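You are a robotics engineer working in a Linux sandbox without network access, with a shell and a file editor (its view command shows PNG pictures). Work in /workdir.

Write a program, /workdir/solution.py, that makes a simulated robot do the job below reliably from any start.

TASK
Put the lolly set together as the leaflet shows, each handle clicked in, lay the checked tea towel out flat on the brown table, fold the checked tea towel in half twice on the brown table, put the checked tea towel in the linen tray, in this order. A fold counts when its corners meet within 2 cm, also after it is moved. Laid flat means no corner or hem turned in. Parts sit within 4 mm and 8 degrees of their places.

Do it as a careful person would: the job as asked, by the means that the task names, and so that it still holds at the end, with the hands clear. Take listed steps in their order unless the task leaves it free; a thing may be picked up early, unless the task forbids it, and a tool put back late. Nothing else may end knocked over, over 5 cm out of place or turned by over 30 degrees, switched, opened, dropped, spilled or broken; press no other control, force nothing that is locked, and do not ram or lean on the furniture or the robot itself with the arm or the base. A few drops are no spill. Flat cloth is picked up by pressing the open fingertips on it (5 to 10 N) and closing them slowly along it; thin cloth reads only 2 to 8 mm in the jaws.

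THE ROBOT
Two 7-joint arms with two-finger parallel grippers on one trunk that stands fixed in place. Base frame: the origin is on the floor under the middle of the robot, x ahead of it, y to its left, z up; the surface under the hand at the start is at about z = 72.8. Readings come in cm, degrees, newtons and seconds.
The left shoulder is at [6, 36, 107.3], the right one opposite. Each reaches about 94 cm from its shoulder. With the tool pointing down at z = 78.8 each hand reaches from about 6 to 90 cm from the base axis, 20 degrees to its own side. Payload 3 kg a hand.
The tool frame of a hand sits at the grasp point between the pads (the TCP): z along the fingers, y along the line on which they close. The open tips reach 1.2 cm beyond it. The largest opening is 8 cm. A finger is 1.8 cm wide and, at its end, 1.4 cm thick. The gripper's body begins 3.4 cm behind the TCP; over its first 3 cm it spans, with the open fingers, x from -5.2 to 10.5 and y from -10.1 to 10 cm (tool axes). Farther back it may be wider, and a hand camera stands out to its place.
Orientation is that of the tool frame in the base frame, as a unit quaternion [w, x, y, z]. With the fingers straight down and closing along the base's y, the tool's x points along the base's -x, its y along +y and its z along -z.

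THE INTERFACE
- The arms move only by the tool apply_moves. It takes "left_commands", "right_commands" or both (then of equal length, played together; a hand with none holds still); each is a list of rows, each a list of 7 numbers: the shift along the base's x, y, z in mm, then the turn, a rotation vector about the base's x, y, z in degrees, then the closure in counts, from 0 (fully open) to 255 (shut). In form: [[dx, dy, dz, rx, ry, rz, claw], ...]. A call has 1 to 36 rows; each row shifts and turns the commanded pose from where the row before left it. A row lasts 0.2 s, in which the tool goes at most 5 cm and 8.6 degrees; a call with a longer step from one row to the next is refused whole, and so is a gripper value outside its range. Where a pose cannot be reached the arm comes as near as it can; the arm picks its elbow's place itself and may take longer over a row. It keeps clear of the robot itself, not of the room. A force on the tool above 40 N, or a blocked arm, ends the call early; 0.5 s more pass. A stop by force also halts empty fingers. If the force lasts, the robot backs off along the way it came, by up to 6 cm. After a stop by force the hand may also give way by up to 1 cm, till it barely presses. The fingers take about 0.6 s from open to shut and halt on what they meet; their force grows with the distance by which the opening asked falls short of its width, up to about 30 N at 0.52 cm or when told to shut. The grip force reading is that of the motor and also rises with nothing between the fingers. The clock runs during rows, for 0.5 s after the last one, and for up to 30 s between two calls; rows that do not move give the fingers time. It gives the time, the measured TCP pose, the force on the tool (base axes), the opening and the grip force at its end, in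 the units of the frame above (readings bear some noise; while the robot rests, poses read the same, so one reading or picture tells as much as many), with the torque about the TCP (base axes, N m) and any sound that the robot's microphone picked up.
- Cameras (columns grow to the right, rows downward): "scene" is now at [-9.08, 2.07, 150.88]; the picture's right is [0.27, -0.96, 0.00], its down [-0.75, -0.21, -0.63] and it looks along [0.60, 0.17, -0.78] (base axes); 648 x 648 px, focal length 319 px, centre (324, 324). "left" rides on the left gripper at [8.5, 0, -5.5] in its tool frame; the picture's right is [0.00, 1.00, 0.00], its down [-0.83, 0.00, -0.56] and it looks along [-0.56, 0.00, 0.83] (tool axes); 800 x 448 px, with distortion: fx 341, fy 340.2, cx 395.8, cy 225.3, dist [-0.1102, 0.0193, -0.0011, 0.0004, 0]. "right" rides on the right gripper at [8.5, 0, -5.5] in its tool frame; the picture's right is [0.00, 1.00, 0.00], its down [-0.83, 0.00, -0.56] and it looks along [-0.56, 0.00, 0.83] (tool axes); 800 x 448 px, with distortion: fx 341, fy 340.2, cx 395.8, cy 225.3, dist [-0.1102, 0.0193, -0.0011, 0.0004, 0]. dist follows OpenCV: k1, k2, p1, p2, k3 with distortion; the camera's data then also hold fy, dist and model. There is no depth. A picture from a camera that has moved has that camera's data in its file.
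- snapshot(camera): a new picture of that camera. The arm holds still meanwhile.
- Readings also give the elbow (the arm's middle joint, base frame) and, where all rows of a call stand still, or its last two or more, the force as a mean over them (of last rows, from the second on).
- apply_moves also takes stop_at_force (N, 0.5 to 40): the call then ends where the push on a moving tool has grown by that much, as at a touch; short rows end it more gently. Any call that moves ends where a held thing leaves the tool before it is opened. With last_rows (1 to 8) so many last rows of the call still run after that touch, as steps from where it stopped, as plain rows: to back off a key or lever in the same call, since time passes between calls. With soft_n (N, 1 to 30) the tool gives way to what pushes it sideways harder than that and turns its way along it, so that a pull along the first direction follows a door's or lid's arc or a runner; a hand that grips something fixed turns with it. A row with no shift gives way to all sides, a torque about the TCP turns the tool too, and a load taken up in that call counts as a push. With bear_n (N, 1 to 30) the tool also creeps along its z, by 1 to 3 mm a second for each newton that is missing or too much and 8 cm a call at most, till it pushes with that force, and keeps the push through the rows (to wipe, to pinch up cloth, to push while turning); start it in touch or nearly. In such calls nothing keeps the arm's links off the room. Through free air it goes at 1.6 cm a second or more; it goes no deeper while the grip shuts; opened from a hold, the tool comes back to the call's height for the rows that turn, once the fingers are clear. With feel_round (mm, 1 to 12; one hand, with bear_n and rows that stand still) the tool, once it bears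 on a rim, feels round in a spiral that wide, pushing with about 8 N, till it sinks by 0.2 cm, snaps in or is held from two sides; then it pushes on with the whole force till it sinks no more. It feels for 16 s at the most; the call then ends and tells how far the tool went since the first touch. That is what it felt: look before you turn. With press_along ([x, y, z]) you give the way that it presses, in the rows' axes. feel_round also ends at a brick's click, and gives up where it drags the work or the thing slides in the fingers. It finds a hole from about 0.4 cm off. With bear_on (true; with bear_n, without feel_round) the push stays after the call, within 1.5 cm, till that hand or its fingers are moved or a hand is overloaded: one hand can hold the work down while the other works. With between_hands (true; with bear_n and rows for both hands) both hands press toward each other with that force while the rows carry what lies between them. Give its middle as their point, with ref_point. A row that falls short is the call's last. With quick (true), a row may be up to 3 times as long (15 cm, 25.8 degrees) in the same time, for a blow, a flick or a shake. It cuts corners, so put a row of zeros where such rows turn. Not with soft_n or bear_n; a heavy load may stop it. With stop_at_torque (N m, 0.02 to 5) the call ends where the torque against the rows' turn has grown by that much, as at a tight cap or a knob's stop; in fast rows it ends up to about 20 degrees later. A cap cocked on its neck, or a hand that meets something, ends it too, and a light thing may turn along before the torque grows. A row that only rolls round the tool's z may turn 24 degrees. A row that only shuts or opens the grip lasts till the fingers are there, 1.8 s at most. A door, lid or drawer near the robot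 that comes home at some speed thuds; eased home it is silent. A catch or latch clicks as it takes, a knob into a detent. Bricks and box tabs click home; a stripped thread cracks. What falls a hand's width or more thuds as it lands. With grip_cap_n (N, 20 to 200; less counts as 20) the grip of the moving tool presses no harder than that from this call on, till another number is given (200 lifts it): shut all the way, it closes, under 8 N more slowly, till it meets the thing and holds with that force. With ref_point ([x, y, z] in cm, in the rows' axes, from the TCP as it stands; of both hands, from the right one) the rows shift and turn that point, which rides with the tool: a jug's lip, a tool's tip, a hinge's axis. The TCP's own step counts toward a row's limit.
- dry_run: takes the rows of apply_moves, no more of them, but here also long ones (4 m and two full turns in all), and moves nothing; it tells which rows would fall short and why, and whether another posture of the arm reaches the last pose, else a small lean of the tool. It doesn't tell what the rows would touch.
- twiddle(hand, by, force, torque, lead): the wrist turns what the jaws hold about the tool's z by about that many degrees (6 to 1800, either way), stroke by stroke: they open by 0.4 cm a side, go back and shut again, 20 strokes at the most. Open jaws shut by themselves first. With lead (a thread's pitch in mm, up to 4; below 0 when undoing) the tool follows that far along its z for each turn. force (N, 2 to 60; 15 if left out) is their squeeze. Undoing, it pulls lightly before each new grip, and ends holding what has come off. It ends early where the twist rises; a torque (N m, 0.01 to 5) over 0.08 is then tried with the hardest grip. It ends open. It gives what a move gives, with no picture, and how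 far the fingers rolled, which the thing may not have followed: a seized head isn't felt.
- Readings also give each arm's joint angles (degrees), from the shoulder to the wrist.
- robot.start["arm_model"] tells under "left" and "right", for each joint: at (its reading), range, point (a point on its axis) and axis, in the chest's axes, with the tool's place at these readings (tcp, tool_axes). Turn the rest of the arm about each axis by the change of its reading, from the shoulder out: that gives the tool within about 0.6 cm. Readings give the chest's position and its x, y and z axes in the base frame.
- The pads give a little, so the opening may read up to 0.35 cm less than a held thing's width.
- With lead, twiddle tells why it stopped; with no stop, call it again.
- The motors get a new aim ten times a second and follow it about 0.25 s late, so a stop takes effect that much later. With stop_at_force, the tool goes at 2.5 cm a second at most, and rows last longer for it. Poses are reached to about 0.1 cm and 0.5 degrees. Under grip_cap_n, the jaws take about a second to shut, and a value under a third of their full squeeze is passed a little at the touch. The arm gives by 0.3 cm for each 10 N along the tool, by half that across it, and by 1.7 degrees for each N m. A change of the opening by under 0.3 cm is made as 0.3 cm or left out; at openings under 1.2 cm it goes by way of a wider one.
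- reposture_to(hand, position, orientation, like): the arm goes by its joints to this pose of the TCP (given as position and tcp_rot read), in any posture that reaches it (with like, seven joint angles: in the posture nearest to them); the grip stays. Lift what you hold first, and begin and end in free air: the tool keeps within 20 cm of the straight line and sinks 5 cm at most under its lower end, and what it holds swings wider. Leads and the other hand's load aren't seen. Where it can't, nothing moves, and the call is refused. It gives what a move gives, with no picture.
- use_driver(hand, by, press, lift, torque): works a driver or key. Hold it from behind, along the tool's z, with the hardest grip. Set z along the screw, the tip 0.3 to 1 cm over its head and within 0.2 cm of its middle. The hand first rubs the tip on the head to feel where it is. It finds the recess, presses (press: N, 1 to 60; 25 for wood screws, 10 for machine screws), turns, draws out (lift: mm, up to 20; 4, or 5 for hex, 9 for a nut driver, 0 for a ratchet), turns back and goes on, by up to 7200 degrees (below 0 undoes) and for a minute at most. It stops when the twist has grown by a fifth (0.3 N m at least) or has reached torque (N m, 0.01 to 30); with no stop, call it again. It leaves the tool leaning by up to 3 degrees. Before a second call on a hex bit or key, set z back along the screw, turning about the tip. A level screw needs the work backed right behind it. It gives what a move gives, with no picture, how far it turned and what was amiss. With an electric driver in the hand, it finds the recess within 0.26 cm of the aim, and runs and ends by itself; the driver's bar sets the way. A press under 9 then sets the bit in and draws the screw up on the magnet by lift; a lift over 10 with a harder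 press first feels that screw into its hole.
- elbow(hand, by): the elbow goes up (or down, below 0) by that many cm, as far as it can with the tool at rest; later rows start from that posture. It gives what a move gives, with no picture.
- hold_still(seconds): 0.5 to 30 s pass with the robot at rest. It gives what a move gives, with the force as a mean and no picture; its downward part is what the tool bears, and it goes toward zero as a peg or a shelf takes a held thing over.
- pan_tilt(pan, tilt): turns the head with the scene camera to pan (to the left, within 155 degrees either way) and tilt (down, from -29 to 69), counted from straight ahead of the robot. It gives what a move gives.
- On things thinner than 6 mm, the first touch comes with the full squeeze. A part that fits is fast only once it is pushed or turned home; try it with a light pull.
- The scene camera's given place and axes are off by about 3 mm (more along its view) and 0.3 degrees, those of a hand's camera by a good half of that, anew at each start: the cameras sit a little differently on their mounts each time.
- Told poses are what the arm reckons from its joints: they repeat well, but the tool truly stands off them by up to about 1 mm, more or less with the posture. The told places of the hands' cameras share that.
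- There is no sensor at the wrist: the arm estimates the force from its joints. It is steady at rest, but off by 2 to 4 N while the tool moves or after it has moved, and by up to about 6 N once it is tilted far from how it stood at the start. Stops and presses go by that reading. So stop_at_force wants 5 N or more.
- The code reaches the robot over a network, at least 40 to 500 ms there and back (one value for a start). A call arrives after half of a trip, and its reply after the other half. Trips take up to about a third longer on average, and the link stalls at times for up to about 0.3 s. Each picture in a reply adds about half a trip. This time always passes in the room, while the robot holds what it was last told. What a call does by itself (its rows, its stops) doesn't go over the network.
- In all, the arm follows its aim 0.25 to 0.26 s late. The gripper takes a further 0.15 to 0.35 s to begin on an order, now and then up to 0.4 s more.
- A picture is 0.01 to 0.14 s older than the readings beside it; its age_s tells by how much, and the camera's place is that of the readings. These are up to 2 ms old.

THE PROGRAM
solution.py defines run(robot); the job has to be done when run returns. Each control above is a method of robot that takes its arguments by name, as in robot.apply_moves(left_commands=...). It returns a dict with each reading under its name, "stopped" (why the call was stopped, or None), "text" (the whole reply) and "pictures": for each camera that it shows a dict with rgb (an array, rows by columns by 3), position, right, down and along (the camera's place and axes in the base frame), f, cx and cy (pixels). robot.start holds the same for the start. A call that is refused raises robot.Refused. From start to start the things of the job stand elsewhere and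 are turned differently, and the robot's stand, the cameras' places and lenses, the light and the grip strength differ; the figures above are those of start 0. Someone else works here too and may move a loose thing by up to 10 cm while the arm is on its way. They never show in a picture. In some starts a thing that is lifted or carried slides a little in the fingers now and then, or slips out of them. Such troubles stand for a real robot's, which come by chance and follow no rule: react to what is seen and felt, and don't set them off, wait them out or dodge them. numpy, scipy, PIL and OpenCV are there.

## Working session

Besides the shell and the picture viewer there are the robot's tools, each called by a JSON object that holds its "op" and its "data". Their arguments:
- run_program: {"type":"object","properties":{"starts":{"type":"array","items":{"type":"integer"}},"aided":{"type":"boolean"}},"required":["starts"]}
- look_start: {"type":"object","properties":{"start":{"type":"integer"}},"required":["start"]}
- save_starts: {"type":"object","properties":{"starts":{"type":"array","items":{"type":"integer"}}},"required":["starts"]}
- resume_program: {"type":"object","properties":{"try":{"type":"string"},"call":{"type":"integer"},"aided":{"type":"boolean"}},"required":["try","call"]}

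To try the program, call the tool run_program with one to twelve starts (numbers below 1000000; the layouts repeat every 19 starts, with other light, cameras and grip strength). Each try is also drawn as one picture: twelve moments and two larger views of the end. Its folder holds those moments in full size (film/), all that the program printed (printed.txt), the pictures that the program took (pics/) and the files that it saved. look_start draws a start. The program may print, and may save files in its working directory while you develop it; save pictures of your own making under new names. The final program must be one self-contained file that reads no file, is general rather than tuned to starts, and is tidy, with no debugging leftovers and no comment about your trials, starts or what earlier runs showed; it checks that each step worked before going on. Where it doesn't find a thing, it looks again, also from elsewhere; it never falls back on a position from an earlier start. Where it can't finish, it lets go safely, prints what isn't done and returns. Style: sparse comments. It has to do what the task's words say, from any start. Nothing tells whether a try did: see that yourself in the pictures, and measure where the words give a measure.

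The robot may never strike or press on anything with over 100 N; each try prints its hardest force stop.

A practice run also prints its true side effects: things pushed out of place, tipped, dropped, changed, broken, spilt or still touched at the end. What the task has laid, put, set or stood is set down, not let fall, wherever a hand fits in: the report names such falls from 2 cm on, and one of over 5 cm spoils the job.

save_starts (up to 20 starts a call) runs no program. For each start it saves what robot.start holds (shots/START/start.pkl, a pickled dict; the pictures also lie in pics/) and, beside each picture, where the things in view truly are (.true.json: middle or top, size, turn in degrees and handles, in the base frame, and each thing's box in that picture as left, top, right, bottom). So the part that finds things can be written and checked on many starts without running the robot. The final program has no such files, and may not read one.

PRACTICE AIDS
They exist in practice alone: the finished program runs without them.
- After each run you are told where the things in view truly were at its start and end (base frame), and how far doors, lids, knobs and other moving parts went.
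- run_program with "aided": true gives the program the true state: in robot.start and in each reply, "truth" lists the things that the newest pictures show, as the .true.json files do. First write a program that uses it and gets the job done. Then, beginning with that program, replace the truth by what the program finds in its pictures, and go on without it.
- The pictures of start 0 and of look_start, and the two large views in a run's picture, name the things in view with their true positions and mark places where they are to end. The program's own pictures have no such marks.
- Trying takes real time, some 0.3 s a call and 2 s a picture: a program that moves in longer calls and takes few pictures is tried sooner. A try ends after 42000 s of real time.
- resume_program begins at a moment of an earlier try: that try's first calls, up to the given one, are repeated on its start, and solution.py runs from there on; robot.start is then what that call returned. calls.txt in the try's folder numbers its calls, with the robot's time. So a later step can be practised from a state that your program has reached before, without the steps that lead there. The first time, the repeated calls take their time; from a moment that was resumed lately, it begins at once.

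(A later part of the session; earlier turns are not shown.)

```bash
cd /workdir && cat src/30_cloth.py src/32_towel.py
```

```text
# ---------------------------------------------------------------- seeing the towel

def sides_of(corners):
    return norm(np.roll(corners, -1, 0) - corners)


def inwards_of(corners):
    return unit(unit(np.roll(corners, 1, 0) - corners) + unit(np.roll(corners, -1, 0) - corners))


class Corner:
    def __init__(self, tip, inward, angle):
        self.tip, self.inward, self.angle = tip, inward, angle


class Outline:
    """The towel's rim as a picture shows it on the table, anticlockwise in even steps."""

    STEP = 0.25

    def __init__(self, room, picture, height=0.2):
        self.plan = plan = Plan(room.table.pose, (-3, 66), (-62, 62), 0.2)
        points = plan.points + height * Z
        pixels = picture.project(points)
        seen = picture.inside(pixels, 2) & (picture.depth(points) > 0)
        seen &= sample(room.hidden(picture).astype(np.uint8), pixels, cv2.INTER_NEAREST) == 0
        stripes = sample(colour_map(picture, "check"), pixels)
        cloth = morph(seen & (np.maximum(sample(colour_map(picture, "cloth"), pixels), stripes) > 0.5), cv2.MORPH_OPEN, 1)
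        self.mask = ndimage.binary_fill_holes(largest(cloth, stripes + 0.01))
        self.area = float(self.mask.sum() * plan.cell ** 2)
        if self.area < 2 or self.area > 60 and stripes[self.mask].mean() < 0.02:
            raise Failure("the towel is not to be seen")
        self.shade = np.log(sample(picture.rgb[..., 0], pixels) + 8.0, dtype=np.float32)
        self.hems = plan.points[self.mask & morph(morph(seen & ~cloth, cv2.MORPH_OPEN, 5), cv2.MORPH_DILATE, 1)]
        rim = cv2.findContours(self.mask.astype(np.uint8), cv2.RETR_EXTERNAL, cv2.CHAIN_APPROX_NONE)[0][0][::-1, 0]
        rim = ndimage.gaussian_filter1d(rim.astype(float), 1.0, axis=0, mode="wrap")
        way = np.concatenate([[0], np.cumsum(norm(np.diff(rim, axis=0)))]) * plan.cell
        rim = np.column_stack([np.interp(np.arange(0, way[-1], self.STEP), way, c) for c in rim.T])
        self.points = plan.place(rim)
        self.sure = sample(ndimage.binary_erosion(seen, iterations=3).astype(np.uint8), rim, cv2.INTER_NEAREST) > 0

    def covers(self, points):
        return sample(self.mask.astype(np.uint8), self.plan.cells(points), cv2.INTER_NEAREST) > 0

    def corners(self, blunt=130):
        """The tips of the rim, with the way into the cloth and the angle between the edges."""
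        reach = int(5 / self.STEP)
        ahead, behind = (unit(sum(np.roll(self.points, -side * k, 0) - self.points for k in range(2, reach, 2)))
                         for side in (1, -1))
        angles = np.degrees(np.arctan2(np.cross(ahead, behind)[:, 2], (ahead * behind).sum(1))) % 360
        tips = (angles == ndimage.minimum_filter1d(angles, reach, mode="wrap")) & (angles < blunt)
        tips &= ndimage.minimum_filter1d(self.sure, reach + 1, mode="wrap")
        return [Corner(self.points[k], rot(Z, angles[k] / 2) @ ahead[k], angles[k]) for k in np.flatnonzero(tips)]

    def weave(self, spot, radius):
        """The direction of the stripes round a spot, as a bearing between -45 and 45."""
        near = (norm(self.plan.points - spot) < radius) & morph(self.mask, cv2.MORPH_ERODE, 3)
        offsets, turns = self.plan.points[near] - spot, np.arange(0, 180, 3)
        if len(offsets) < 100:
            raise Failure("the towel does not lie where it was drawn")
        shades = (self.shade[near] - self.shade[near].mean()) * np.cos(norm(offsets) / radius * np.pi / 2)
        phases = 2j * np.pi * offsets @ np.array([heading(turn) for turn in turns]).T
        strength = np.max([np.abs(shades @ np.exp(phases / period)) for period in (3.2, 3.6, 4.0, 4.4)], axis=0)
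        return np.degrees(np.angle(strength ** 4 @ np.exp(4j * np.radians(turns)))) / 4

    def sheet(self):
        """Frame and size of the least rectangle round the towel."""
        middle, turn, length, width = rectangle(self.points)
        return frame(middle, rot(Z, wrap(turn - 90, 180))), length, width

    def corner_like(self, tip, inward, within):
        """The corner that best matches the expected one."""
        near = [c for c in self.corners(150) if norm(c.tip - tip) < within and angle_between(c.inward, inward) < 75]
        if not near:
            raise Failure("a corner of the towel is not where it should be")
        return min(near, key=lambda c: (c.tip - tip) @ inward + 0.5 * norm(c.tip - tip) + max(c.angle - 95, 0) / 15)

    def square(self, tip, inward):
        """Where the hems of a corner meet when they are drawn straight on, whatever becomes of the tip itself."""
        local = (self.hems - tip) @ np.column_stack([inward, np.cross(Z, inward), Z])
        local = local[(np.abs(norm(local) - 8.5) < 4) & (local[:, 0] > 0)]
        sides, fits = [local[side * local[:, 1] > 1] for side in (1, -1)], []
        if min(map(len, sides)) < 8:
            return tip
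        for turn in range(-24, 25, 2):
            normals = np.array([heading(turn - 45), heading(turn + 45)])
            offsets = [np.median(side @ normal) for side, normal in zip(sides, normals)]
            misfit = sum(np.minimum(np.abs(s @ n - o), 0.5).mean() for s, n, o in zip(sides, normals, offsets))
            fits.append((misfit, (np.array(offsets) - 0.1) @ normals))
        misfit, meeting = min(fits, key=lambda f: f[0])
        return tip + rot(Z, bearing(inward)) @ meeting * (norm(meeting) < 3.5)

    def reach(self, tip, inward):
        """How far the cloth sticks out beyond a point near one of its corners."""
        return float(np.max((tip - self.hems[norm(self.hems - tip) < 4]) @ inward, initial=-4))

    def bluntness(self, tip, inward):
        """How much is cut off the right angle that the cloth makes near a tip."""
        local = (self.points[norm(self.points - tip) < 6] - tip) @ np.column_stack([inward, np.cross(Z, inward)])
        if len(local) == 0:
            return np.inf
        return max(np.ptp(local[local[:, 0] < local[:, 0].min() + depth, 1]) / 2 - depth for depth in (0.5, 1.0, 1.5))

    def bound(self, tip, *ways):
        """The corner of the right angle, its sides running the given ways, that just takes in the cloth near a tip."""
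        return tip - sum(self.reach(tip, way) * way for way in ways)

    def span(self, corner, depth):
        """Middle and width of the cloth across a corner, as far in as fingers at that depth reach."""
        across, steps = np.cross(Z, corner.inward), np.arange(-4, 4.01, 0.2)
        lines = corner.tip + np.linspace(0, depth + 0.9, 8)[:, None, None] * corner.inward + steps[:, None] * across
        covered = np.append(steps[self.covers(lines).any(0)], 0.0)
        return corner.tip + depth * corner.inward + across * (covered.min() + covered.max()) / 2, np.ptp(covered)


# ---------------------------------------------------------------- handling the towel

class Stance:
    """How a hand stands on the towel to pinch up a ridge."""

    def __init__(self, cost, tool, joints, turn):
        self.cost, self.tool, self.joints, self.turn = cost, tool, joints, turn


def heeled(tool, way):
    """The tool tipped by a degree, so that its rear finger stands lower."""
    return frame(tool[:3, 3], Rotation.from_rotvec(np.cross(way, Z), degrees=True).as_matrix() @ tool[:3, :3])


class Towel:
    """Moves of the hands on the towel, about a clear site on the table.

    A grip is a spot, the way that the pinched ridge runs from it and the opening of the jaws.
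    """

    ROLL_ROOM = 80

    def __init__(self, room):
        self.room, self.rig, self.held = room, room.rig, room.pinched
        self.site = room.towel_site()
        self.edge = -(inverse(room.table.pose) @ self.site)[0, 3]
        self.centre = float(np.clip(-self.site[1, 3], -8, 8))

    def near(self):
        """How far ahead the near hem is to lie, so that the hands still get at the far one."""
        nears = np.linspace(self.edge - 0.7, max(self.edge + 3, -2 - SHORT / 2), 5)
        return min(nears, key=lambda near: self.pinch_plan(self.hem_grips(apply(self.site, CORNERS + (near + SHORT / 2 + 1.5) * X)))[0] - near / 4)

    @property
    def apart(self):
        return norm(self.tips("left") - self.tips("right"))

    @property
    def pull(self):
        return (self.rig.force("right") - self.rig.force("left")) @ self.way(0, 1) / 2

    def at(self, ahead, left, height=0.0):
        return apply(self.site, [ahead, left, height])

    def way(self, ahead, left, up=0.0):
        return self.site[:3, :3] @ unit([ahead, left, up])

    def tips(self, hand):
        return backed(self.rig.pose(hand), -TIP)[:3, 3]

    def overview(self):
        self.room.park()
        for turn in (0, 25, -25):
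            self.rig.turn_head(bearing(self.at(9, 0)) + turn, 50)
            picture = self.rig.look("scene")
            self.room.heap = find_heap(picture, self.room.table)
            with contextlib.suppress(Failure):
                return Outline(self.room, picture)
        raise Failure("the towel is not on the table")

    def close_view(self, hand, target, inward, distance, height=0.2):
        stances = self.stances(hand, target + 2 * inward, inward, 6.0)
        yaw = bearing(inward) + (stances[0].turn if stances else 0)
        pictures = self.room.look_at(hand, target + 0.2 * distance * heading(yaw), distance, [yaw], lean=-18)
        if not pictures:
            raise Failure(f"the {hand} camera cannot be brought over the towel")
        return Outline(self.room, pictures[0], height)

    def stances(self, hand, spot, ridge, width, *motions):
        room, arm, options = self.room, self.rig.arms[hand], list(itertools.product((0, 180), (0, 12, -12, 24, -24, 35, -35)))
        tools = [backed(down(spot, bearing(ridge) + turn, lean), TIP) for turn, lean in options]
        tools = [shifted(tool, (room.z - fingers(tool, width)[0].lowest) * Z) for tool in tools]
        joints, slack = arm.solve(tools)
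        for motion in (*motions, *(frame(6 * Z) @ motion for motion in (np.eye(4), *motions[-1:]))):
            slack = np.minimum(slack, arm.solve(motion @ tools, joints)[1])
        points, found = room.obstacles(), []
        for (turn, lean), tool, q, spare in zip(options, tools, joints, slack):
            if spare > 4:
                parts = [part for motion in (np.eye(4), *motions) for part in hand_parts(motion @ tool, width)]
                free = min(clearance(parts, points), room.arm_room(hand, q, points), parts[-1].lowest - room.z - 1)
                cost = abs(lean) / 40 + turn / 900 + max(20 - spare, 0) / 20 + max(self.ROLL_ROOM - arm.roll_room(q), 0) / 50
                found.append(Stance(cost + tightness(free, 1.0), tool, q, turn))
        return sorted((s for s in found if s.cost < np.inf), key=lambda s: s.cost)

    def together(self, choices):
        """The cost of the stances, one for each hand, that go together best, and those stances."""
        best = np.inf, None
        for stances in itertools.product(*choices.values()):
            cost, plan = sum(s.cost for s in stances), dict(zip(choices, stances))
            if cost < best[0]:
                cost += tightness(self.room.room_between({h: plan[h].joints if h in plan else self.rig.joints(h) for h in HANDS}), 4.0)
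                best = min(best, (cost, plan), key=lambda b: b[0])
        return best

    def pinch_plan(self, grips):
        return self.together({hand: self.stances(hand, *grip) for hand, grip in grips.items()})

    def touch(self, plan, widths):
        room, rig = self.room, self.rig
        if not plan:
            raise Failure("the hands cannot get at the towel")
        rig.asked.update(zip(plan, widths))
        room.travel({h: shifted(s.tool, 5 * Z) for h, s in plan.items()}, {h: s.joints for h, s in plan.items()})
        rig.move_both({h: shifted(s.tool, 1.3 * Z) for h, s in plan.items()}, speed=0.5, settle=0, stop_at_force=7)
        for hand, stance in plan.items():
            rig.probe(hand, shifted(stance.tool, -0.6 * Z), 0.16, 6)

    def pinch(self, grips, across=np.zeros(3)):
        """Pinches up ridges. Given the way across from the left hand, only the outer fingers move, and the cloth between them rests."""
        rig, (_, plan) = self.rig, self.pinch_plan(grips)
        for hand, stance in (plan or {}).items():
            stance.tool = heeled(stance.tool, SIDE[hand] * across)
        self.touch(plan, [grip[2] for grip in grips.values()])
        touched = np.array([rig.place(h)[2] - s.tool[2, 3] for h, s in plan.items()])  #D
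        self.work_on_cloth(plan, 0.0, across)
        rig.move_both({hand: shifted(rig.pose(hand), 0.8 * Z) for hand in plan})
        log("pinch", *plan, "w", np.array([g[2] for g in grips.values()]), "touch", touched, "lean", [(round(angle_between(s.tool[:3, 2], -Z)), s.turn) for s in plan.values()], [rig.opening(h) for h in plan])  #D
        self.held.update({hand: stance.turn for hand, stance in plan.items()})
        self.check_holds()

    def pinch_sides(self, grips, across=np.zeros(3)):
        """Pinches the flat towel with both hands; if either gets no thin ridge, it is smoothed out again."""
        try:
            self.pinch(grips, across)
        except Failure:
            if max(self.tips(hand)[2] for hand in HANDS) > self.room.z + 2:
                raise
        if len(self.held) == 2 and max(map(self.rig.opening, HANDS)) < 0.9:
            return True
        log("MISSED")  #D
        self.held.clear()
        self.rig.move_both({hand: shifted(self.rig.pose(hand), -0.7 * Z) for hand in HANDS}, speed=0.3)
        self.work_on_cloth(HANDS, RIDGE + 1, across)
        self.lift_off()
        return False

    def work_on_cloth(self, hands, width, across):
        """Brings the jaws slowly to an opening while they bear on the cloth; the arms go a row behind them."""
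        rig, rows = self.rig, {hand: [] for hand in hands}
        count = int(2 * max(abs(rig.asked[hand] - width) for hand in hands)) + 2
        for hand in hands:
            widths = np.pad(np.linspace(rig.asked[hand], width, count), (4, 2), "edge")
            for step, rig.asked[hand] in zip(np.diff(widths), widths[2:]):
                rows[hand].append(rig.row(hand, -step / 2 * SIDE[hand] * across))
        if rig.send(rows, bear_n=6, press_along=[0, 0, -1]):
            log("   SPIKE", rig.state["stopped"][:80])  #D
            rig.grip(hands, width)

    def check_holds(self):
        lost = [hand for hand in self.held if self.rig.opening(hand) < 0.06]
        for hand in lost:
            del self.held[hand]
        if lost:
            self.rig.grip(lost, 3.0)
            raise Failure(f"the towel is not in the {lost[0]} hand")

    def holds(self, hand, point, ridge, last):
        """Stances that bring the fingertips to a point, those first in which the tool leans and turns least."""
        room, arm = self.room, self.rig.arms[hand]
        wished = down(point, bearing(ridge), 90 - angle_between(ridge, Z)) @ frame(R=rot(Z, last.turn))
        hinge = np.cross(point - arm.shoulder, Z)
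        turns = np.array(list(itertools.product((0, 12, 25, 40, 55, 70, -15, -30, -45), (0, 25, -25, 55, -55, 95, -95, 140, -140))))
        tools = [backed(frame(point, rot(hinge, tilt) @ rot(Z, spin) @ wished[:3, :3]), TIP) for tilt, spin in turns]
        tools = [shifted(t, max(0.0, point[2] - min(f.lowest for f in fingers(t, 1.0))) * Z) for t in tools]
        joints, slack = arm.solve(tools, last.joints)
        if (slack > 3).mean() < 0.2:
            joints, slack = arm.solve(tools)
        costs = np.abs(turns) @ [1, 1.2] + 2 * np.maximum(16 - slack, 0) + np.maximum(np.abs(joints - last.joints).max(1) - 110, 0)
        points = room.obstacles()
        for k in np.argsort(costs):
            parts = hand_parts(tools[k], 1.0)
            if slack[k] > 3 and min(clearance(parts, points), room.arm_room(hand, joints[k], points), parts[-1].lowest - room.z) > 0.3:
                yield Stance(costs[k] / 40, tools[k], joints[k], last.turn)

    def track(self, ways, plan):
        """Costs and stances along ways, whose stops are points for the fingertips with the way that the pinched ridge is to run."""
        for stops in zip(*ways.values()):
            cost, plan = self.together({h: itertools.islice(self.holds(h, *stop, plan[h]), 9) for h, stop in zip(ways, stops)})
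            if plan is None:
                raise Failure("the arms cannot take the towel where it should go")
            yield cost, plan

    def carry(self, ways, speed=3.0, smooth=6, **options):
        """Takes the towel along; if an arm falls short, it changes its posture and goes on."""
        rig = self.rig
        for within in (0.5, 1.0, 2.0):
            track = list(self.track(ways, {h: Stance(0, rig.pose(h), rig.joints(h), self.held[h]) for h in ways}))
            goals = {hand: [plan[hand].tool for _, plan in track] for hand in ways}
            stopped = rig.move_both(goals, speed=speed, smooth=smooth, **options)
            self.check_holds()
            if stopped and options or all(rig.is_at(hand, poses[-1], within) for hand, poses in goals.items()):
                return
            self.room.check(stopped, {})
            reached = np.argmin(sum(norm([point for point, _ in way] - self.tips(hand)) for hand, way in ways.items()))
            log("  SHORT", reached, len(track), *(np.round(gap(rig.pose(h), g[-1]), 1) for h, g in goals.items()), *(rig.joints(h).round() for h in ways), extra(rig)[-130:])  #D
            ways = {hand: way[reached:] for hand, way in ways.items()}
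            rig.unwind(ways)
        raise Failure("the arms fall short with the towel")

    def release(self, hands, width=6.0):
        hands = list(hands)
        self.rig.grip(hands, width, wait=3)
        for hand in hands:
            self.held.pop(hand, None)
        self.room.go({hand: shifted(backed(self.rig.pose(hand), 2), 4 * Z) for hand in hands}, speed=1.5)

    def lift_off(self):
        self.rig.move_both({hand: shifted(self.rig.pose(hand), 5 * Z) for hand in HANDS}, speed=1.5)

    def put_down(self):
        """Lowers onto the table whatever the hands still hold of the towel."""
        for ahead in (4, 0, 8):
            with contextlib.suppress(Failure):
                self.check_holds()
                if self.held:
                    lefts = {h: -8 + 9 * SIDE[h] * (len(self.held) - 1) for h in self.held}
                    self.room.park(set(HANDS) - set(self.held))
                    self.carry({h: [(self.at(ahead, left, height), self.way(0, -SIDE[h]))
                                    for height in (max(self.tips(h)[2] - self.room.z, 38), 4)] for h, left in lefts.items()}, speed=2.0)
                break
        self.release(self.held) if self.held else None

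    def hem_grips(self, corners, insets=(0, 0)):
        """Grips beside the corners of the far hem."""
        axes = midway(*corners[:2])[:3, :3]
        return {h: (end - axes @ [NIP, SIDE[h] * (RIDGE / 2 + 1.35 + inset), 0], -axes[:, 0], RIDGE)
                for h, end, inset in zip(HANDS, corners, insets)}

    def tauten(self, most):
        """Draws the held hem straight without stretching it; returns half the distance that the hands are to keep."""
        pulls = [self.pull]  #D
        for goal in np.arange(most, self.apart + 0.3, -1.2)[::-1]:
            self.rig.move_both({h: shifted(self.rig.pose(h), (goal - self.apart) / 2 * self.way(0, SIDE[h])) for h in HANDS}, settle=2)
            pulls.append(self.pull)  #D
            if self.pull > 4.5:
                break
        log("   taut", self.apart, np.round(pulls, 1))  #D
        return self.apart / 2 - max(self.pull - 1.5, 0) / 8

    def middle_grips(self, corners, width, depth):
        """Both ways to give the hands the middles of two opposite sides."""
        ends = (corners[::2] + corners[1::2]) / 2
        line = unit(ends[1] - ends[0])
        grips = [(ends[0] + depth * line, line, width), (ends[1] - depth * line, -line, width)]
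        return [dict(zip(HANDS, order)) for order in (grips, grips[::-1])]

    def close_ups(self, corners, height=0.2):
        """Looks closely at the corners, two with each hand; returns for each its outline and where its hems meet."""
        self.room.park()
        grips = min(self.middle_grips(corners, 6.0, 0.0), key=lambda g: self.pinch_plan(g)[0])
        found, outlines, inwards = corners.copy(), [None] * 4, inwards_of(corners)
        for hand, (middle, line, _) in grips.items():
            self.room.park([OTHER[hand]])
            outline = self.close_view(hand, middle, line, 0.55 * norm(corners[0] - corners[1]), height)
            for k in np.argsort(norm(corners - middle))[:2]:
                outlines[k] = outline
                with contextlib.suppress(Failure):
                    found[k] = outline.square(outline.corner_like(corners[k], inwards[k], 6.0).tip, inwards[k])
        true(self, f"measured {' '.join('%.1f,%.1f' % tuple(p[:2]) for p in apply(inverse(self.site), found))} sides {sides_of(found)} lacks {np.array([-o.reach(*c) for o, *c in zip(outlines, found, inwards)])} |")  #D
        return outlines, found


class Spreading(Towel):
    """Lets gravity find the corners, then lays the towel down by one long edge."""

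    def spread(self):
        """Returns the corners of the towel once it lies flat."""
        self.unfold(self.overview())
        self.lay_out()
        return Flattening(self.room).flatten()

    def take_corner(self, hand, tip, inward, within):
        for depth in (1.6, 2.0, 2.6):
            outline = self.close_view(hand, tip, inward, 18 + within)
            corner = outline.corner_like(tip, inward, within)
            true(self, f"corner {hand} {apply(inverse(self.site), corner.tip)[:2]} {bearing(corner.inward):.0f} angle {corner.angle:.0f} off {norm(corner.tip - tip):.1f} |", None)  #D
            spot, width = outline.span(corner, depth)
            others = set(self.held)
            try:
                return self.pinch({hand: (spot, corner.inward, min(width + 1.2, OPEN))})
            except Failure:
                if set(self.held) != others:
                    raise
                tip, inward = corner.tip, corner.inward
                self.room.go({hand: self.room.raised(self.rig.pose(hand), 7)})
        raise Failure(f"the {hand} hand gets no hold of the towel")

    def unfold(self, outline):
        hand = self.take_any(outline)
        for turn in range(9):
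            at_corner = turn > 0 or self.rig.opening(hand) < 0.28
            length = self.take_lowest(hand)
            hand = OTHER[hand]
            if at_corner and length > 45 and self.stretch() > DIAGONAL - 7:
                hand, corner = self.show_flaps()
                self.release([hand])
                return self.take_corner(hand, corner.tip, corner.inward, 7.0)
        raise Failure("the towel does not come open")

    def take_any(self, outline):
        """An open towel is taken crosswise at a near corner, so that it comes down again with its far hem in front."""
        plans = [(self.pinch_plan({hand: (c.tip + 2 * c.inward, c.inward, OPEN)})[0] + abs(c.angle - 80) / 60
                  - 3 * (outline.area > 0.7 * LONG * SHORT and c.inward @ self.way(1, SIDE[hand]) > 0.7), hand, c)
                 for c in outline.corners(150) for hand in HANDS]
        for _, hand, corner in sorted((plan for plan in plans if plan[0] < np.inf), key=lambda plan: plan[0])[:3]:
            with contextlib.suppress(Failure):
                self.room.park([OTHER[hand]])
                self.take_corner(hand, corner.tip, corner.inward, 7.0)
                return hand
        self.room.park()
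        grips = min(({hand: (outline.points.mean(0), heading(turn), RIDGE)} for hand in HANDS for turn in (0, 60, 120)),
                    key=lambda g: self.pinch_plan(g)[0])
        self.pinch(grips)
        return next(iter(grips))

    def take_lowest(self, hand):
        """Hangs the towel from one hand, trails its lowest corner on the table and takes that with the other.

        Returns how long the towel hung down.
        """
        other, side = OTHER[hand], SIDE[hand]
        inward = self.way(0, -side)
        if other in self.held:
            self.carry({h: [(self.at(0, self.centre + 14 * SIDE[h], 20 if h == hand else 10), self.way(0, -SIDE[h]))] for h in HANDS})
            self.release([other])
        self.room.park([other])
        feet = [self.at(0, self.centre + side * left) for left in range(-14, 12, 2)]
        foot = next((f for f in feet if self.rig.arms[hand].span(f) < 80), feet[-1])
        self.carry({hand: [(at_height(self.rig.place(hand), self.room.z + 36), inward), (foot + (DIAGONAL + 3) * Z, inward)]})
        length = self.hanging_length(hand)
        true(self, f"hang {length:.1f} |", None)  #D
        self.carry({hand: [(foot - way * inward + max(length + height, 14) * Z, inward)
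                           for way, height in ((0, 1), (28, -13), (42, -24))]}, speed=2.2)
        self.rig.unwind([hand])
        rim = Outline(self.room, self.rig.look("scene")).points
        self.take_corner(other, rim[np.argmax(rim @ inward)], -inward, 8.0)
        return length

    def hanging_length(self, hand):
        picture, top, drops = self.rig.look("scene"), self.tips(hand), np.arange(0, DIAGONAL - 3, 0.5)
        pixels = picture.project(top - drops[:, None, None] * Z + np.arange(-12, 12.1, 0.5)[:, None] * unit(np.cross(top - picture.eye, Z)))
        stripes = picture.inside(pixels, 2) & (sample(colour_map(picture, "check"), pixels) > 0.5)
        towel = stripes & largest(morph(stripes, cv2.MORPH_DILATE, 5), stripes + 0.001)
        return drops[towel.any(1)].max(initial=SHORT / 2) + 2

    def diagonal(self, *stops):
        return {h: [(self.at(ahead, self.centre / 2 + SIDE[h] * half, height), self.way(0, -SIDE[h])) for ahead, half, height in stops]
                for h in HANDS}

    def stretch(self):
        """Pulls the towel taut between the hands; returns their distance."""
        half = min(self.apart / 2, 21)
        self.carry(self.diagonal((0, half - 2, 28), (13, half, 37)))
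        for _ in range(3):
            self.carry(self.diagonal((13, DIAGONAL / 2 - 2.5, 35)), stop_at_force=9)
            if not self.rig.state["stopped"] or self.pull > 2.5:
                break
        log("stretch", 2 * half, self.apart, self.pull, bool(self.rig.state["stopped"]))  #D
        return self.apart

    def show_flaps(self):
        """Draws the free corners of the diagonally held towel over the table's rim; returns the hand next to the upper one, and that corner."""
        self.carry(self.diagonal((self.edge - 6, 27.5, 35)), speed=2.0)
        self.rig.rest(1.5)
        self.carry(self.diagonal((self.edge - 6, 27.5, 20)), speed=2.0, smooth=2)
        self.carry(self.diagonal((self.edge + 25, 27, 13), (self.edge + 31, 25.5, 7)), speed=2.0, smooth=3)
        outline = Outline(self.room, self.rig.look("scene"))
        upper = self.upper_flap(outline)
        for hand in (upper, OTHER[upper]):
            with contextlib.suppress(Failure):
                return hand, outline.corner_like(self.at(self.edge + 5, self.centre / 2 + 12 * SIDE[hand]), self.way(1, 0), 14.0)
        raise Failure("the towel shows no free corner")

    def upper_flap(self, outline):
        """Tells the upper flap by the slant of the stripes beyond the notch between the two free corners."""
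        lanes = np.array([[self.at(self.edge + ahead, self.centre / 2 + left) for ahead in range(1, 25)] for left in range(-18, 19)])
        starts = np.cumprod(~outline.covers(lanes[:, :-1]), axis=1).sum(1)
        k = np.argmax(starts - np.maximum(np.minimum.accumulate(starts), np.minimum.accumulate(starts[::-1])[::-1])
                      - np.abs(np.arange(-18, 19)) / 8)
        notch = lanes[k, starts[k]]
        slant = wrap(outline.weave(notch + 7 * self.way(1, 0), 7) - bearing(self.way(1, 0)), 90)
        true(self, f"flaps {slant:.0f} |", None)  #D
        return "right" if slant < 0 else "left"

    def long_edge(self, half, *stops):
        return {h: [(self.at(ahead, SIDE[h] * half, height), self.way(1, -SIDE[h])) for ahead, height in stops] for h in HANDS}

    def lay_out(self):
        """Hangs the towel from its long edge and draws it onto the site from behind, at first so flatly that its hem trails."""
        self.carry(self.long_edge(19.7, (-3, 25), (4, SHORT + 3)))
        half = self.tauten(LONG - 2.4)
        self.carry(self.long_edge(half, (20, SHORT + 2), (22, SHORT)), smooth=3)
        self.rig.rest(1.5)
        true(self, "EDGE")  #D
        self.carry(self.long_edge(half - 0.1, (18, SHORT - 2.2), (-6, SHORT - 8), (self.near + 2, 17), (self.near, 0.6)), speed=3.5, smooth=2)
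        self.release(HANDS)
```

```bash
cd /workdir && cat src/33_flat.py src/34_fold.py src/35_rim.py src/36_stow.py
```

```text
class Flattening(Towel):
    """Draws the towel over the table's rim, which opens what is tucked under its near side."""

    ROLL_ROOM = 20

    def flatten(self):
        corners, _, _ = self.inspect()
        for _ in range(2):
            self.iron(corners)
            corners, sharp, straight = self.inspect()
            if sharp.all() and straight.all():
                return corners
            if not (sharp[:2].all() and straight[0] and straight[1::2].any()):
                break
        raise Failure("the towel does not come to lie flat")

    def inspect(self):
        """The corners, the far ones first; which of them lie open, and which sides have their full length and no dent."""
        outline = self.overview()
        pose, length, width = outline.sheet()
        inwards, share = inwards_of(apply(pose, CORNERS)), outline.area / (LONG * SHORT)
        ends = outline.points[np.argmin(outline.points @ inwards.T, axis=0)]
        corners = np.array([outline.square(*corner) for corner in zip(ends, inwards)])
        true(self, f"SHEET {share:.2f} {length:.1f} {width:.1f} sides {sides_of(corners)} at {apply(inverse(self.site), pose[:3, 3])[:2]} {gap(pose, self.site)[1]:.0f} |", None)  #D
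        if share < 0.55 or gap(pose, self.site)[1] > 30:
            raise Failure("the towel has not opened out")
        hems = np.linspace(ends, np.roll(ends, -1, 0), 20)[2:-2]
        dents, nearest = cKDTree(outline.points).query(hems)
        dents = np.max(dents * (~outline.covers(hems) & outline.sure[nearest]), axis=0)
        outlines, corners = self.close_ups(corners)
        sharp = [o.bluntness(*corner) < 0.85 and o.reach(*corner) > -1.15 for o, *corner in zip(outlines, corners, inwards)]
        log("FLAWS", *("%.1f" % max(o.bluntness(*c), -o.reach(*c) - 0.3) for o, *c in zip(outlines, corners, inwards)), "/", *("%.1f" % s for s in np.maximum(np.abs(sides_of(corners) - [LONG, SHORT] * 2), dents - 0.7)))  #D
        return corners, np.array(sharp), (np.abs(sides_of(corners) - [LONG, SHORT] * 2) < 1.15) & (dents < 1.85)

    def hem(self, half, *stops, left=0.0):
        return {h: [(self.at(ahead, left + SIDE[h] * half, height), self.way(-1, 0)) for ahead, height in stops] for h in HANDS}

    def landing(self, half):
        """How far ahead and to the left the held hem is best set down, and the stances there."""
        options = []
        for shift, left in itertools.product((0, -1.5, 1.5), (0, 1.5, 3)):
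            end = self.near + SHORT - NIP + shift
            choices = {h: self.stances(h, self.at(end, left + SIDE[h] * half), self.way(-1, 0), 0.0, frame(3.5 * self.way(0, SIDE[h])))
                       for h in HANDS}
            cost, plan = self.together({h: [s for s in choices[h] if s.turn == self.held[h]] for h in HANDS})
            options.append((cost + (abs(shift) + left) / 2, end, left, plan))
        return min(options, key=lambda option: option[0])[1:]

    def iron(self, corners):
        """Hangs the towel from two ridges in its far hem, draws it onto the site and spreads the ridges out again."""
        rig, across = self.rig, self.way(0, -1)
        insets = min(itertools.product((0, 1.9), (0, 1.9, 3.8)), key=lambda more: self.pinch_plan(self.hem_grips(corners, more))[0] + sum(more))
        grips = self.hem_grips(corners, insets)
        log("IRON", 1, insets)  #D
        if not self.pinch_sides(grips, unit(grips["right"][0] - grips["left"][0])):
            return
        self.carry(self.hem(self.apart / 2 - 0.2, (-2, 16), (self.edge + 6, 33), (self.edge - 3, 36)), speed=2.5, smooth=4, settle=5)
        half = self.tauten(LONG - 2 * RIDGE + 1.4 - sum(insets))
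        true(self, f"HUNG")  #D
        end, left, plan = self.landing(half)
        self.carry(self.hem(half, (self.edge - 3, 22), (self.edge + 14, 10), (end - 0.8, 5), left=left), speed=2.2, smooth=3)
        if not plan:
            log("NO TOUCHDOWN")  #D
            self.carry(self.hem(half - 1, (end - 0.8, 1), left=left), smooth=1)
            return self.release(HANDS)
        # Coming down inward makes the corners that dangle beside the hands lie outward.
        swoop = (0, 3.2 + max(insets) / 2), (1.8, 0.7), (0, 0.7)
        rig.move_both({h: [shifted(heeled(s.tool, SIDE[h] * across), inward * SIDE[h] * across + up * Z) for inward, up in swoop]
                       for h, s in plan.items()}, speed=0.8, turn=5.0)
        for hand in HANDS:
            rig.probe(hand, shifted(rig.pose(hand), -1.5 * Z), 0.16, 6)
        true(self, f"DOWN {np.array([rig.place(h)[2] - s.tool[2, 3] for h, s in plan.items()])} {[round(angle_between(s.tool[:3, 2], -Z)) for s in plan.values()]}")  #D
        self.held.clear()
        self.work_on_cloth(HANDS, RIDGE + 1, across)
        self.lift_off()


class Folding(Towel):
    """Folds by lifting the towel at both ends of its middle line and laying it down to one side."""

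    ROLL_ROOM = 20

    def crease(self, place, half, *stops):
        """Ways for hands that hold a crease along the y of a place."""
        return {h: [(apply(place, [ahead, SIDE[h] * half, height]), -SIDE[h] * place[:3, 1]) for ahead, height in stops] for h in HANDS}

    def awkward(self, place, half, *aheads):
        """A rough cost of holding a crease ahead of a place: arms stretched, cramped or passing over the other hand."""
        tips, lacks = {h: apply(place, [(ahead, SIDE[h] * half, 0) for ahead in aheads]) for h in HANDS}, []
        for hand, arm in self.rig.arms.items():
            out, across = (tips[hand] - arm.shoulder) * [1, 1, 0], tips[OTHER[hand]] - tips[hand]
            aside = -SIDE[hand] * np.cross(unit(out), across)[:, 2]
            lacks += [(norm(out) - 76) / 8, (38 - norm(out)) / 10, ((out * across).sum(1) < 0) * (19 - aside) / 5]
        return (np.maximum(lacks, 0) ** 2).sum(0).max()

    def strain(self, ways, plan):
        """How awkward it is for the arms to follow their ways from given stances."""
        try:
            return np.mean([cost for cost, _ in self.track(ways, plan)])
        except Failure:
            return np.inf

    def stroke_off(self, way, stroke, width):
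        """Opens the jaws on the move, so that the rear fingers lay the pinched ridges flat."""
        rows = {hand: [] for hand in HANDS}
        for share, hand in itertools.product((0.25, 0.5, 0.75, 1, 1, 1), HANDS):
            self.rig.asked[hand] = share * width
            rows[hand].append(self.rig.row(hand, stroke / 12 * way))
        self.rig.send(rows)
        left, right = map(self.tips, HANDS)
        with contextlib.suppress(Failure):
            self.carry(self.crease(midway(left, right), norm(left - right) / 2, (stroke / 2, 1)), speed=1.0, smooth=1, settle=0)
        self.held.clear()
        self.rig.move_both({hand: shifted(backed(self.rig.pose(hand), 3), 3 * Z) for hand in HANDS}, speed=1.0)

    def half_places(self):
        """Places for the first crease, best first: the towel has to slide from there to the rim."""
        room, options = self.room, []
        things, lane = cKDTree(room.obstacles()[:, :2]), LANE.skin[LANE.skin[:, 2] < 0.1]
        for ahead, left, turn in itertools.product((3, 7), range(-4, 36, 2), range(-90, 91, 15)):
            place = room.rim @ frame(left * Y, rot(Z, turn)) @ frame(-HALF.mean(0))
            place = shifted(place, (ahead - room.rim_distance(apply(place, HALF)).min()) * room.rim[:3, 0])
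            side = self.near_end(apply(place, HALF))[0]
            free = [things.query(apply(blend(side, room.rim, share), lane)[:, :2])[0].min() for share in (0, 0.25, 0.5, 0.75)]
            cost = self.awkward(place, 16.5, -24, 0) + self.awkward(side, 10.5, 4) + norm(np.divide(gap(side, room.rim), (60, 60))) ** 2
            options.append((cost + tightness(free[0] - 2, 5.0) + tightness(min(free) - 0.5, 2.0), place))
        return [option for option in sorted(options, key=lambda option: option[0])[:12] if option[0] < np.inf]

    def near_end(self, corners):
        """The end of the folded towel that faces the rim, and the hand on the side of its hems."""
        ends = (midway(*corners[[2, 1]]), "left"), (midway(*corners[[0, 3]]), "right")
        return min(ends, key=lambda end: gap(end[0], self.room.rim)[1])

    def lifting(self, start, top, half, height):
        shares = ((0, 0.25), (0.33, 0.65), (0.67, 0.9), (1, 1))
        return joined(*(self.crease(blend(start, top, across), half, (0, up * height)) for across, up in shares))

    def fold_once(self, corners):
        """Returns the corners of the folded towel, those of the crease first."""
        places, options = self.half_places(), []
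        for grips in self.middle_grips(corners, RIDGE, NIP):
            cost, plan = self.pinch_plan(grips)
            start, half = midway(grips["left"][0], grips["right"][0]), norm(grips["left"][0] - grips["right"][0]) / 2
            for rank, place in places if plan else ():
                lift = self.lifting(start, place @ frame(-(1.15 * HALF_DROP + 4) * X), half, HALF_DROP + 4)
                lay = self.crease(place, half, (-17, HALF_DROP / 2 + 3.3), (-3, 2.5), (0, 1))
                options.append((cost + rank + self.strain(joined(lift, lay, self.crease(place, half, (6.5, 2))), plan), grips, lift, lay, place))
        log("fold options", np.array([o[0] for o in options]), np.array([p[0] for p in places])[[0, -1]])  #D
        cost, *choice = min(options, key=lambda option: option[0], default=[np.inf])
        if cost == np.inf:
            raise Failure("the arms cannot fold the towel where it lies")
        grips, lift, lay, place = choice
        log("place", apply(inverse(self.site), place[:3, 3])[:2], round(bearing(place[:3, 0]) - bearing(self.site[:3, 0])))  #D
        if not self.pinch_sides(grips):
            raise Failure("the hands got no good hold of the towel's middle")
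        self.carry(lift, speed=2.0, smooth=3)
        self.rig.rest(2.0)
        errs(self, "up 1")  #D
        self.carry(lay, speed=2.0, smooth=3)
        self.stroke_off(place[:3, 0], 6.0, 6.0)
        return apply(place, HALF)

    def check_half(self, corners):
        """Where the corners do not meet, the folded towel is longer or wider than a half."""
        outlines, corners = self.close_ups(corners, 0.4)
        ways = unit(np.roll(corners, -1, 0) - corners)
        bounds = np.array([o.bound(corners[k], ways[k], -ways[k - 1]) for k, o in enumerate(outlines)])
        lacks = [-outlines[k].reach(bounds[k], unit(ways[k] - ways[k - 1])) for k in (2, 3)]
        excess = (sides_of(bounds) - [SHORT, LONG / 2] * 2)[1:]
        errs(self, f"FOLD1 {excess} {np.array(lacks)} |", None)  #D
        if (excess > [1.75, 1.35, 1.75]).any() or excess.min() < -1.5 or max(lacks) > 1.3:
            raise Failure("the first fold is askew")
        return corners


def midway(left, right):
    """The level frame in the middle between two points, with its y toward the first."""
    return frame((left + right) / 2, rot(Z, bearing(left - right) - 90))


def joined(*ways):
    return {hand: [stop for way in ways for stop in way[hand]] for hand in HANDS}


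class Rim(Towel):
    """Takes all layers of the folded towel by their faces where one side of it sticks out over the table's rim.

    A side is a frame in the middle of that side, with its x into the cloth. A stop tells how far ahead of a side
    and how high the near fingertips are, how far the tools lean and, optionally, how wide the jaws are.
    """

    OVERHANG, SPAN, BITE = 2.5, 10.5, 3.6
    IN_TRAY = frame(-8.0 * X)
    hems = "left"
    TRAY_STOPS = (12, 22, 35), (14.5, 16.3, 35), (12, 12.3, 35), (5.5, 4.2, 22), (BITE, 1.9, 22)

    @property
    def rim(self):
        return self.room.rim

    def abreast(self, side, ahead, height, lean=0.0, width=0.0, span=SPAN):
        return {h: backed(side @ frame((ahead, SIDE[h] * span, height), rot(Y, -lean)) @ down(width / 2 * X, -90 * SIDE[h]), TIP)
                for h in HANDS}

    def follow(self, side, *stops, **options):
        tools = [self.abreast(side, *stop) for stop in stops]
        stopped = self.rig.move_both({h: [t[h] for t in tools] for h in HANDS}, **options)
        self.check_holds()
        self.room.check(stopped, {})
        self.room.go({hand: tool for hand, tool in tools[-1].items() if not self.rig.is_at(hand, tool)})

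    def work_jaws(self, side, first, last, rows):
        """Goes evenly from one stop to the next, opening included; the jaws are told a row ahead, as they begin late."""
        stops = np.linspace(first, last, rows + 1)
        tools = [self.abreast(side, *stop) for stop in [*stops, last]]
        self.room.check(self.rig.play({h: [t[h] for t in tools] for h in HANDS}, [*stops[1:, 3], last[3], last[3]]), {})

    def feel(self):
        room, rig, site = self.room, self.rig, self.room.rim_site()
        seen = max((site @ frame(left * Y) for left in range(-12, 7)), key=room.elbow_room)
        rig.asked.update(left=0.0, right=0.0)
        room.travel(self.abreast(seen, 0, 10))
        for hand in HANDS:
            for ahead in (-3.5, -6, -8.5):
                room.go({hand: self.abreast(seen, ahead, 2)[hand]}, speed=1.5)
                if not rig.probe(hand, self.abreast(seen, ahead, -1.2)[hand], 0.4, 7):
                    break
                room.go({hand: shifted(rig.pose(hand), 2 * Z)})
            if self.tips(hand)[2] > room.z - 0.6 or not rig.probe(hand, self.abreast(seen, 4, -1.2)[hand], 0.3, 6):
                raise Failure("the table's rim is not where it was seen")
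        log("felt", *(apply(inverse(seen), self.tips(h))[0] + 1.42 for h in HANDS), site[:3, 3])  #D
        felt = midway(*(at_height(self.tips(h), room.z) for h in HANDS)) @ frame(1.42 * X)
        room.rim = felt @ frame((inverse(felt) @ site)[1, 3] * Y)
        room.table.pose = felt @ frame((0.7, (inverse(felt) @ room.table.pose)[1, 3], 0))
        self.follow(felt, (-2.2, -1), (-2.2, 2), (0, 10), speed=1.5)

    def draw_out(self, side):
        """Slides the towel under the fingertips until that side of it overhangs."""
        rig, depth = self.rig, self.OVERHANG + 2.1
        rig.asked.update(left=0.0, right=0.0)
        self.room.travel(self.abreast(side, depth, 10))
        side = self.side_below(side)
        self.follow(side, (depth, 2), speed=0.8)
        for hand, tool in self.abreast(side, depth, -0.6).items():
            rig.probe(hand, tool, 0.16, 6)
        way = [blend(side, self.rim @ frame(-self.OVERHANG * X), share) @ inverse(side) for share in np.linspace(0, 1, 7)[1:]]
        stopped = rig.move_both({h: [motion @ rig.pose(h) for motion in way] for h in HANDS},
                                speed=0.8, turn=3.0, settle=2, bear_n=4, press_along=[0, 0, -1])
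        self.room.check(stopped, {})
        self.follow(self.rim, (2.1, 6), speed=1.5)
        errs(self, "at rim", "left")  #D

    def clears_plate(self, *stop):
        bodies = [Thing(GRIPPER, tool) for tool in self.abreast(self.rim, *stop).values()]
        return Thing(PLATE, np.eye(4)).distance(skin_of(bodies)).min() > 0.45

    def scoop(self):
        """Slips the near fingers under the overhang from the sides, lifts it with the backs of their pads and shuts the jaws on it."""
        room, rig = self.room, self.rig
        lean, dip = next((s for s in SCOOPS if self.clears_plate(-0.45, -s[1], s[0], OPEN, 15.5)), SCOOPS[-1])
        last = next((angle for angle in (lean, lean - 6) if self.clears_plate(-0.3, 0.4, angle)), 15)
        rig.asked.update(left=OPEN, right=OPEN)
        room.travel(self.abreast(self.rim, 12, 25, 10))
        # With the elbows kept high, leaning takes the wrists round their straight posture.
        for stop in ((10, 24, lean, OPEN), (7, 15, lean, OPEN), (4, 8, lean, OPEN), (-0.45, 3, lean, OPEN, 15.5)):
            rig.unwind()
            self.follow(self.rim, stop, speed=1.5, turn=4.0)
        log("  round", *(rig.joints(h)[[2, 4, 5]].round() for h in HANDS))  #D
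        self.follow(self.rim, (-0.45, -dip, lean, OPEN, 15.5), speed=0.6, settle=2)
        self.follow(self.rim, (-0.45, -dip, lean, OPEN), speed=0.6, settle=2)
        errs(self, f"under {lean} {last}", "left"); rig.look("right")  #D
        self.follow(self.rim, (-0.3, 0.4, lean, OPEN), speed=0.3)
        self.held.update(left=0, right=0)
        self.work_jaws(self.rim, (-0.3, 0.4, lean, OPEN), (-0.3, 0.4, last, 0), 12)
        errs(self, "shut", "left"); rig.look("right")  #D
        self.follow(self.rim, (5, 6, max(lean, 25)), (14, 21, max(lean, 25)), speed=1.5, smooth=3)

    def let_go(self, side, height, lean):
        """Lays the held side down and draws the near fingers out from under it."""
        self.follow(side, (self.BITE, height, lean), speed=0.8, smooth=2)
        errs(self, "down", "left")  #D
        self.held.clear()
        self.work_jaws(side, (self.BITE, height, lean, 0), (self.BITE - 0.5, height, lean, 4), 6)
        self.follow(side, (0, height, lean, 4), (-0.6, height + 2, lean, 4), (1, height + 10, 10, 4), speed=0.7)
        errs(self, "let go", None)  #D

    def check_packet(self, side, floor=0.0):
        """A layer that sticks out makes the folded towel longer or wider than a quarter."""
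        hems = [apply(inverse(side), Outline(self.room, self.rig.look(hand), floor + 0.5).hems) for hand in HANDS]
        hems = [np.vstack([points[SIDE[hand] * points[:, 1] > 7], 5 * X]) for hand, points in zip(HANDS, hems)]
        lengths = np.array([np.ptp(points[:, 0]) for points in hems])
        width = hems[0][:, 1].max() - hems[1][:, 1].min()
        errs(self, f"PACKET {lengths} {width:.1f} |", None)  #D
        if lengths.max() > SHORT / 2 + 2 or lengths.min() < SHORT / 2 - 2.7 or abs(width - LONG / 2) > 2:
            raise Failure("the second fold is askew")

    def side_below(self, guess):
        """The side whose corners the hands' cameras see under them, measured from the towel's own corners."""
        corners = {}
        for hand in HANDS:
            outline, ahead, across = Outline(self.room, self.rig.look(hand)), guess[:3, 0], -SIDE[hand] * guess[:3, 1]
            tip = outline.corner_like(guess[:3, 3] - LONG / 4 * across, unit(ahead + across), 5.0).tip
            corners[hand] = outline.bound(tip, ahead, across)
        errs(self, f"below {np.ravel(apply(inverse(self.site), [*corners.values()])[:, :2])} |", None)  #D
        if abs(norm(corners["left"] - corners["right"]) - LONG / 2) > 2.5:
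            raise Failure("a side of the folded towel does not lie straight")
        return frame(corners[self.hems], midway(*corners.values())[:3, :3]) @ frame(-LONG / 4 * SIDE[self.hems] * Y)

    def fold_again(self, side, hems):
        """Hangs the towel from one end, draws its lower half onto the table and lays the upper half back over it."""
        self.hems = hems
        self.draw_out(side)
        self.scoop()
        self.follow(self.rim, (10, SHORT), (-4, SHORT), speed=2.0, turn=4.0, smooth=3)
        self.rig.rest(2.0)
        self.follow(self.rim, (-4, SHORT - 7), speed=1.5, smooth=2)
        self.follow(self.rim, (27.5, 15.3, 20), speed=2.0, smooth=4)
        self.follow(self.rim, (20.5, 15, 25), (14.5, 10.5, 25), speed=1.4, smooth=4)
        side = self.side_below(self.rim @ frame(3.5 * X))
        self.follow(side, (6.8, 7.6, 25), (4.6, 4.5, 25), speed=0.8, smooth=2)
        side, slide = self.side_below(side), 0.0
        for _ in range(3):
            # The upper half may drag the lower one along.
            aim, before = side @ frame((0.4 * slide - 0.45) * X), side
            self.follow(aim, (self.BITE + 0.5, 3.0, 25), (self.BITE, 1.6, 25), speed=0.8, smooth=2)
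            side = self.side_below(side)
            slide = (inverse(before) @ side)[0, 3]
            if (inverse(aim) @ side)[0, 3] > 0.05:
                break
        self.let_go(aim, 1.6, 25)
        self.check_packet(side)
        return side

    def berth(self):
        """The nearest place for the tray at which both hands reach into it; its x runs across the tray."""
        room, now, options = self.room, self.room.tray.pose, []
        things = room.obstacles(room.tray)
        taken = np.vstack([things[things[:, 2] < room.z + 1], apply(self.rim, PACKET.skin - self.OVERHANG * X)])
        kept = np.vstack([taken, apply(self.rim, PACKET.skin * [0.6, 1.25, 1] - 3 * X)])
        for ahead, left, turn in itertools.product(range(12, 40, 2), range(-4, 44, 2), range(-30, 41, 10)):
            place = self.rim @ frame((ahead, left, 0), rot(Z, turn))
            pose = min((place @ frame(R=rot(Z, quarter)) for quarter in (90, -90)), key=lambda p: gap(p, now)[1])
            overhang = max(-room.rim_distance(apply(pose, TRAY.corners)).min(), 0)
            if overhang < 3 and clearance([Thing(TRAY, pose)], kept) > 2.5 \
                    and clearance([Thing(TRAY, blend(now, pose, share)) for share in (0.25, 0.5, 0.75)], taken) > 1.5:
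                options.append(((sum(gap(pose, now)) + abs(turn)) / 100 + (overhang / 3) ** 2, place))
        tools = [[self.abreast(place @ self.IN_TRAY, *stop) for stop in self.TRAY_STOPS] for _, place in options]
        costs, joints = np.array([cost for cost, _ in options]), {}
        for hand, arm in self.rig.arms.items() if options else ():
            angles, slack = arm.solve([[stop[hand] for stop in stops] for stops in tools])
            joints[hand], slack = angles.reshape(len(tools), -1, 7), slack.reshape(len(tools), -1).min(1)
            costs += np.where(slack < 4, np.inf, np.maximum(20 - slack, 0) / 15)
        for k in np.argsort(costs)[:np.isfinite(costs).sum()]:
            if all(clearance(hand_parts(stop["left"], 1.6) + hand_parts(stop["right"], 1.6), things) > 2
                   and room.room_between({h: joints[h][k, n] for h in HANDS}) > 2 for n, stop in enumerate(tools[k])):
                log("berth", costs[k], apply(inverse(self.rim), options[k][1][:3, 3])[:2], round(gap(options[k][1], self.rim)[1]))  #D
                return options[k][1]
        raise Failure("there is no place for the tray within both arms' reach")

    def lay_in(self, berth):
        tray = min((self.room.tray.pose @ frame(R=rot(Z, quarter)) for quarter in (90, -90)), key=lambda place: gap(place, berth)[1])
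        side, (over, inside, *along, last) = tray @ self.IN_TRAY, self.TRAY_STOPS
        self.scoop()
        self.follow(blend(self.rim, side, 0.5), over, speed=2.0, turn=4.0, smooth=2)
        self.follow(side, over, speed=2.0, turn=4.0, smooth=3)
        self.rig.rest(2.0)
        self.follow(side, inside, speed=0.8, smooth=2, settle=4)
        errs(self, "inside", "left")  #D
        self.follow(side, *along, speed=1.5, smooth=3)
        self.let_go(side, *last[1:])
        self.check_packet(side, TRAY_FLOOR)


SCOOPS = (40, 3.0), (35, 2.7), (30, 2.4), (26, 2.1), (22, 2.0)


# ---------------------------------------------------------------- the tray

def locate_tray(room):
    room.park()
    for turn in (0, -15, 15):
        room.rig.turn_head(turn + (40 if room.tray is None else bearing(room.tray.pose[:3, 3])), 50)
        tray = find_tray(room.rig.look("scene"), room.table, room.tray)
        if tray:
            room.tray = Thing(TRAY_WALLS, tray.pose)
            log("tray", tray.pose[:3, 3], bearing(tray.pose[:3, 0]), [(t.get("centre"), t.get("yaw")) for t in room.rig.robot.truth if "tray" in t["name"]])  #D
            return tray.pose
    raise Failure("the tray is not to be seen")


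def slide_tray(room, goal):
    """Takes a wall of the tray with the left hand and slides the tray to the goal."""
    rig, arm = room.rig, room.rig.arms["left"]
    for _ in range(4):
        now = room.tray.pose
        goal = min((goal @ frame(R=rot(Z, half)) for half in (0, 180)), key=lambda p: gap(p, now)[1])
        if gap(now, goal)[0] < 1.5 and gap(now, goal)[1] < 5:
            return
        way, options = [blend(now, goal, share) for share in np.linspace(0, 1, 9)], []
        walls = (0, 15.2), (90, 11.2), (180, 15.2), (270, 11.2)
        for (turn, reach), along, flip, lean in itertools.product(walls, (0, 5, -5), (90, -90), (0, 15, -15)):
            hold = down(rot(Z, turn) @ [reach, along, 3.2], turn + flip, lean)
            joints, slack = arm.solve([pose @ hold for pose in way])
            if slack.min() > 4 and np.abs(np.diff(joints, axis=0)).max() < 45:
                options.append((reach / 4 + abs(along) / 5 + abs(lean) / 15 + max(25 - slack.min(), 0) / 5, hold, joints[0]))
        if not options:
            raise Failure("the tray is out of reach")
        _, hold, joints = min(options, key=lambda option: option[0])
        rig.asked["left"] = 3.2
        room.travel({"left": shifted(now @ hold, 5 * Z)}, {"left": joints})
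        if not rig.probe("left", now @ hold, 0.5, 8) and rig.grip("left", 0.0, wait=2, grip_cap_n=200) > 0.15:
            log("wall", hold[:3, 3], rig.opening("left"), rig.state["left_finger_force"])  #D
            rig.move("left", [pose @ hold for pose in way[1:]], speed=1.2, turn=3.5, smooth=3)
            log("slid", rig.force("left"), rig.opening("left"), rig.state["stopped"])  #D
            room.tray.pose = rig.pose("left") @ inverse(hold)
        rig.grip("left", 3.2, wait=2)
        room.go({"left": room.raised(rig.pose("left"), 8)}, speed=2.0)
        locate_tray(room)
    raise Failure("the tray does not go where it should")
```

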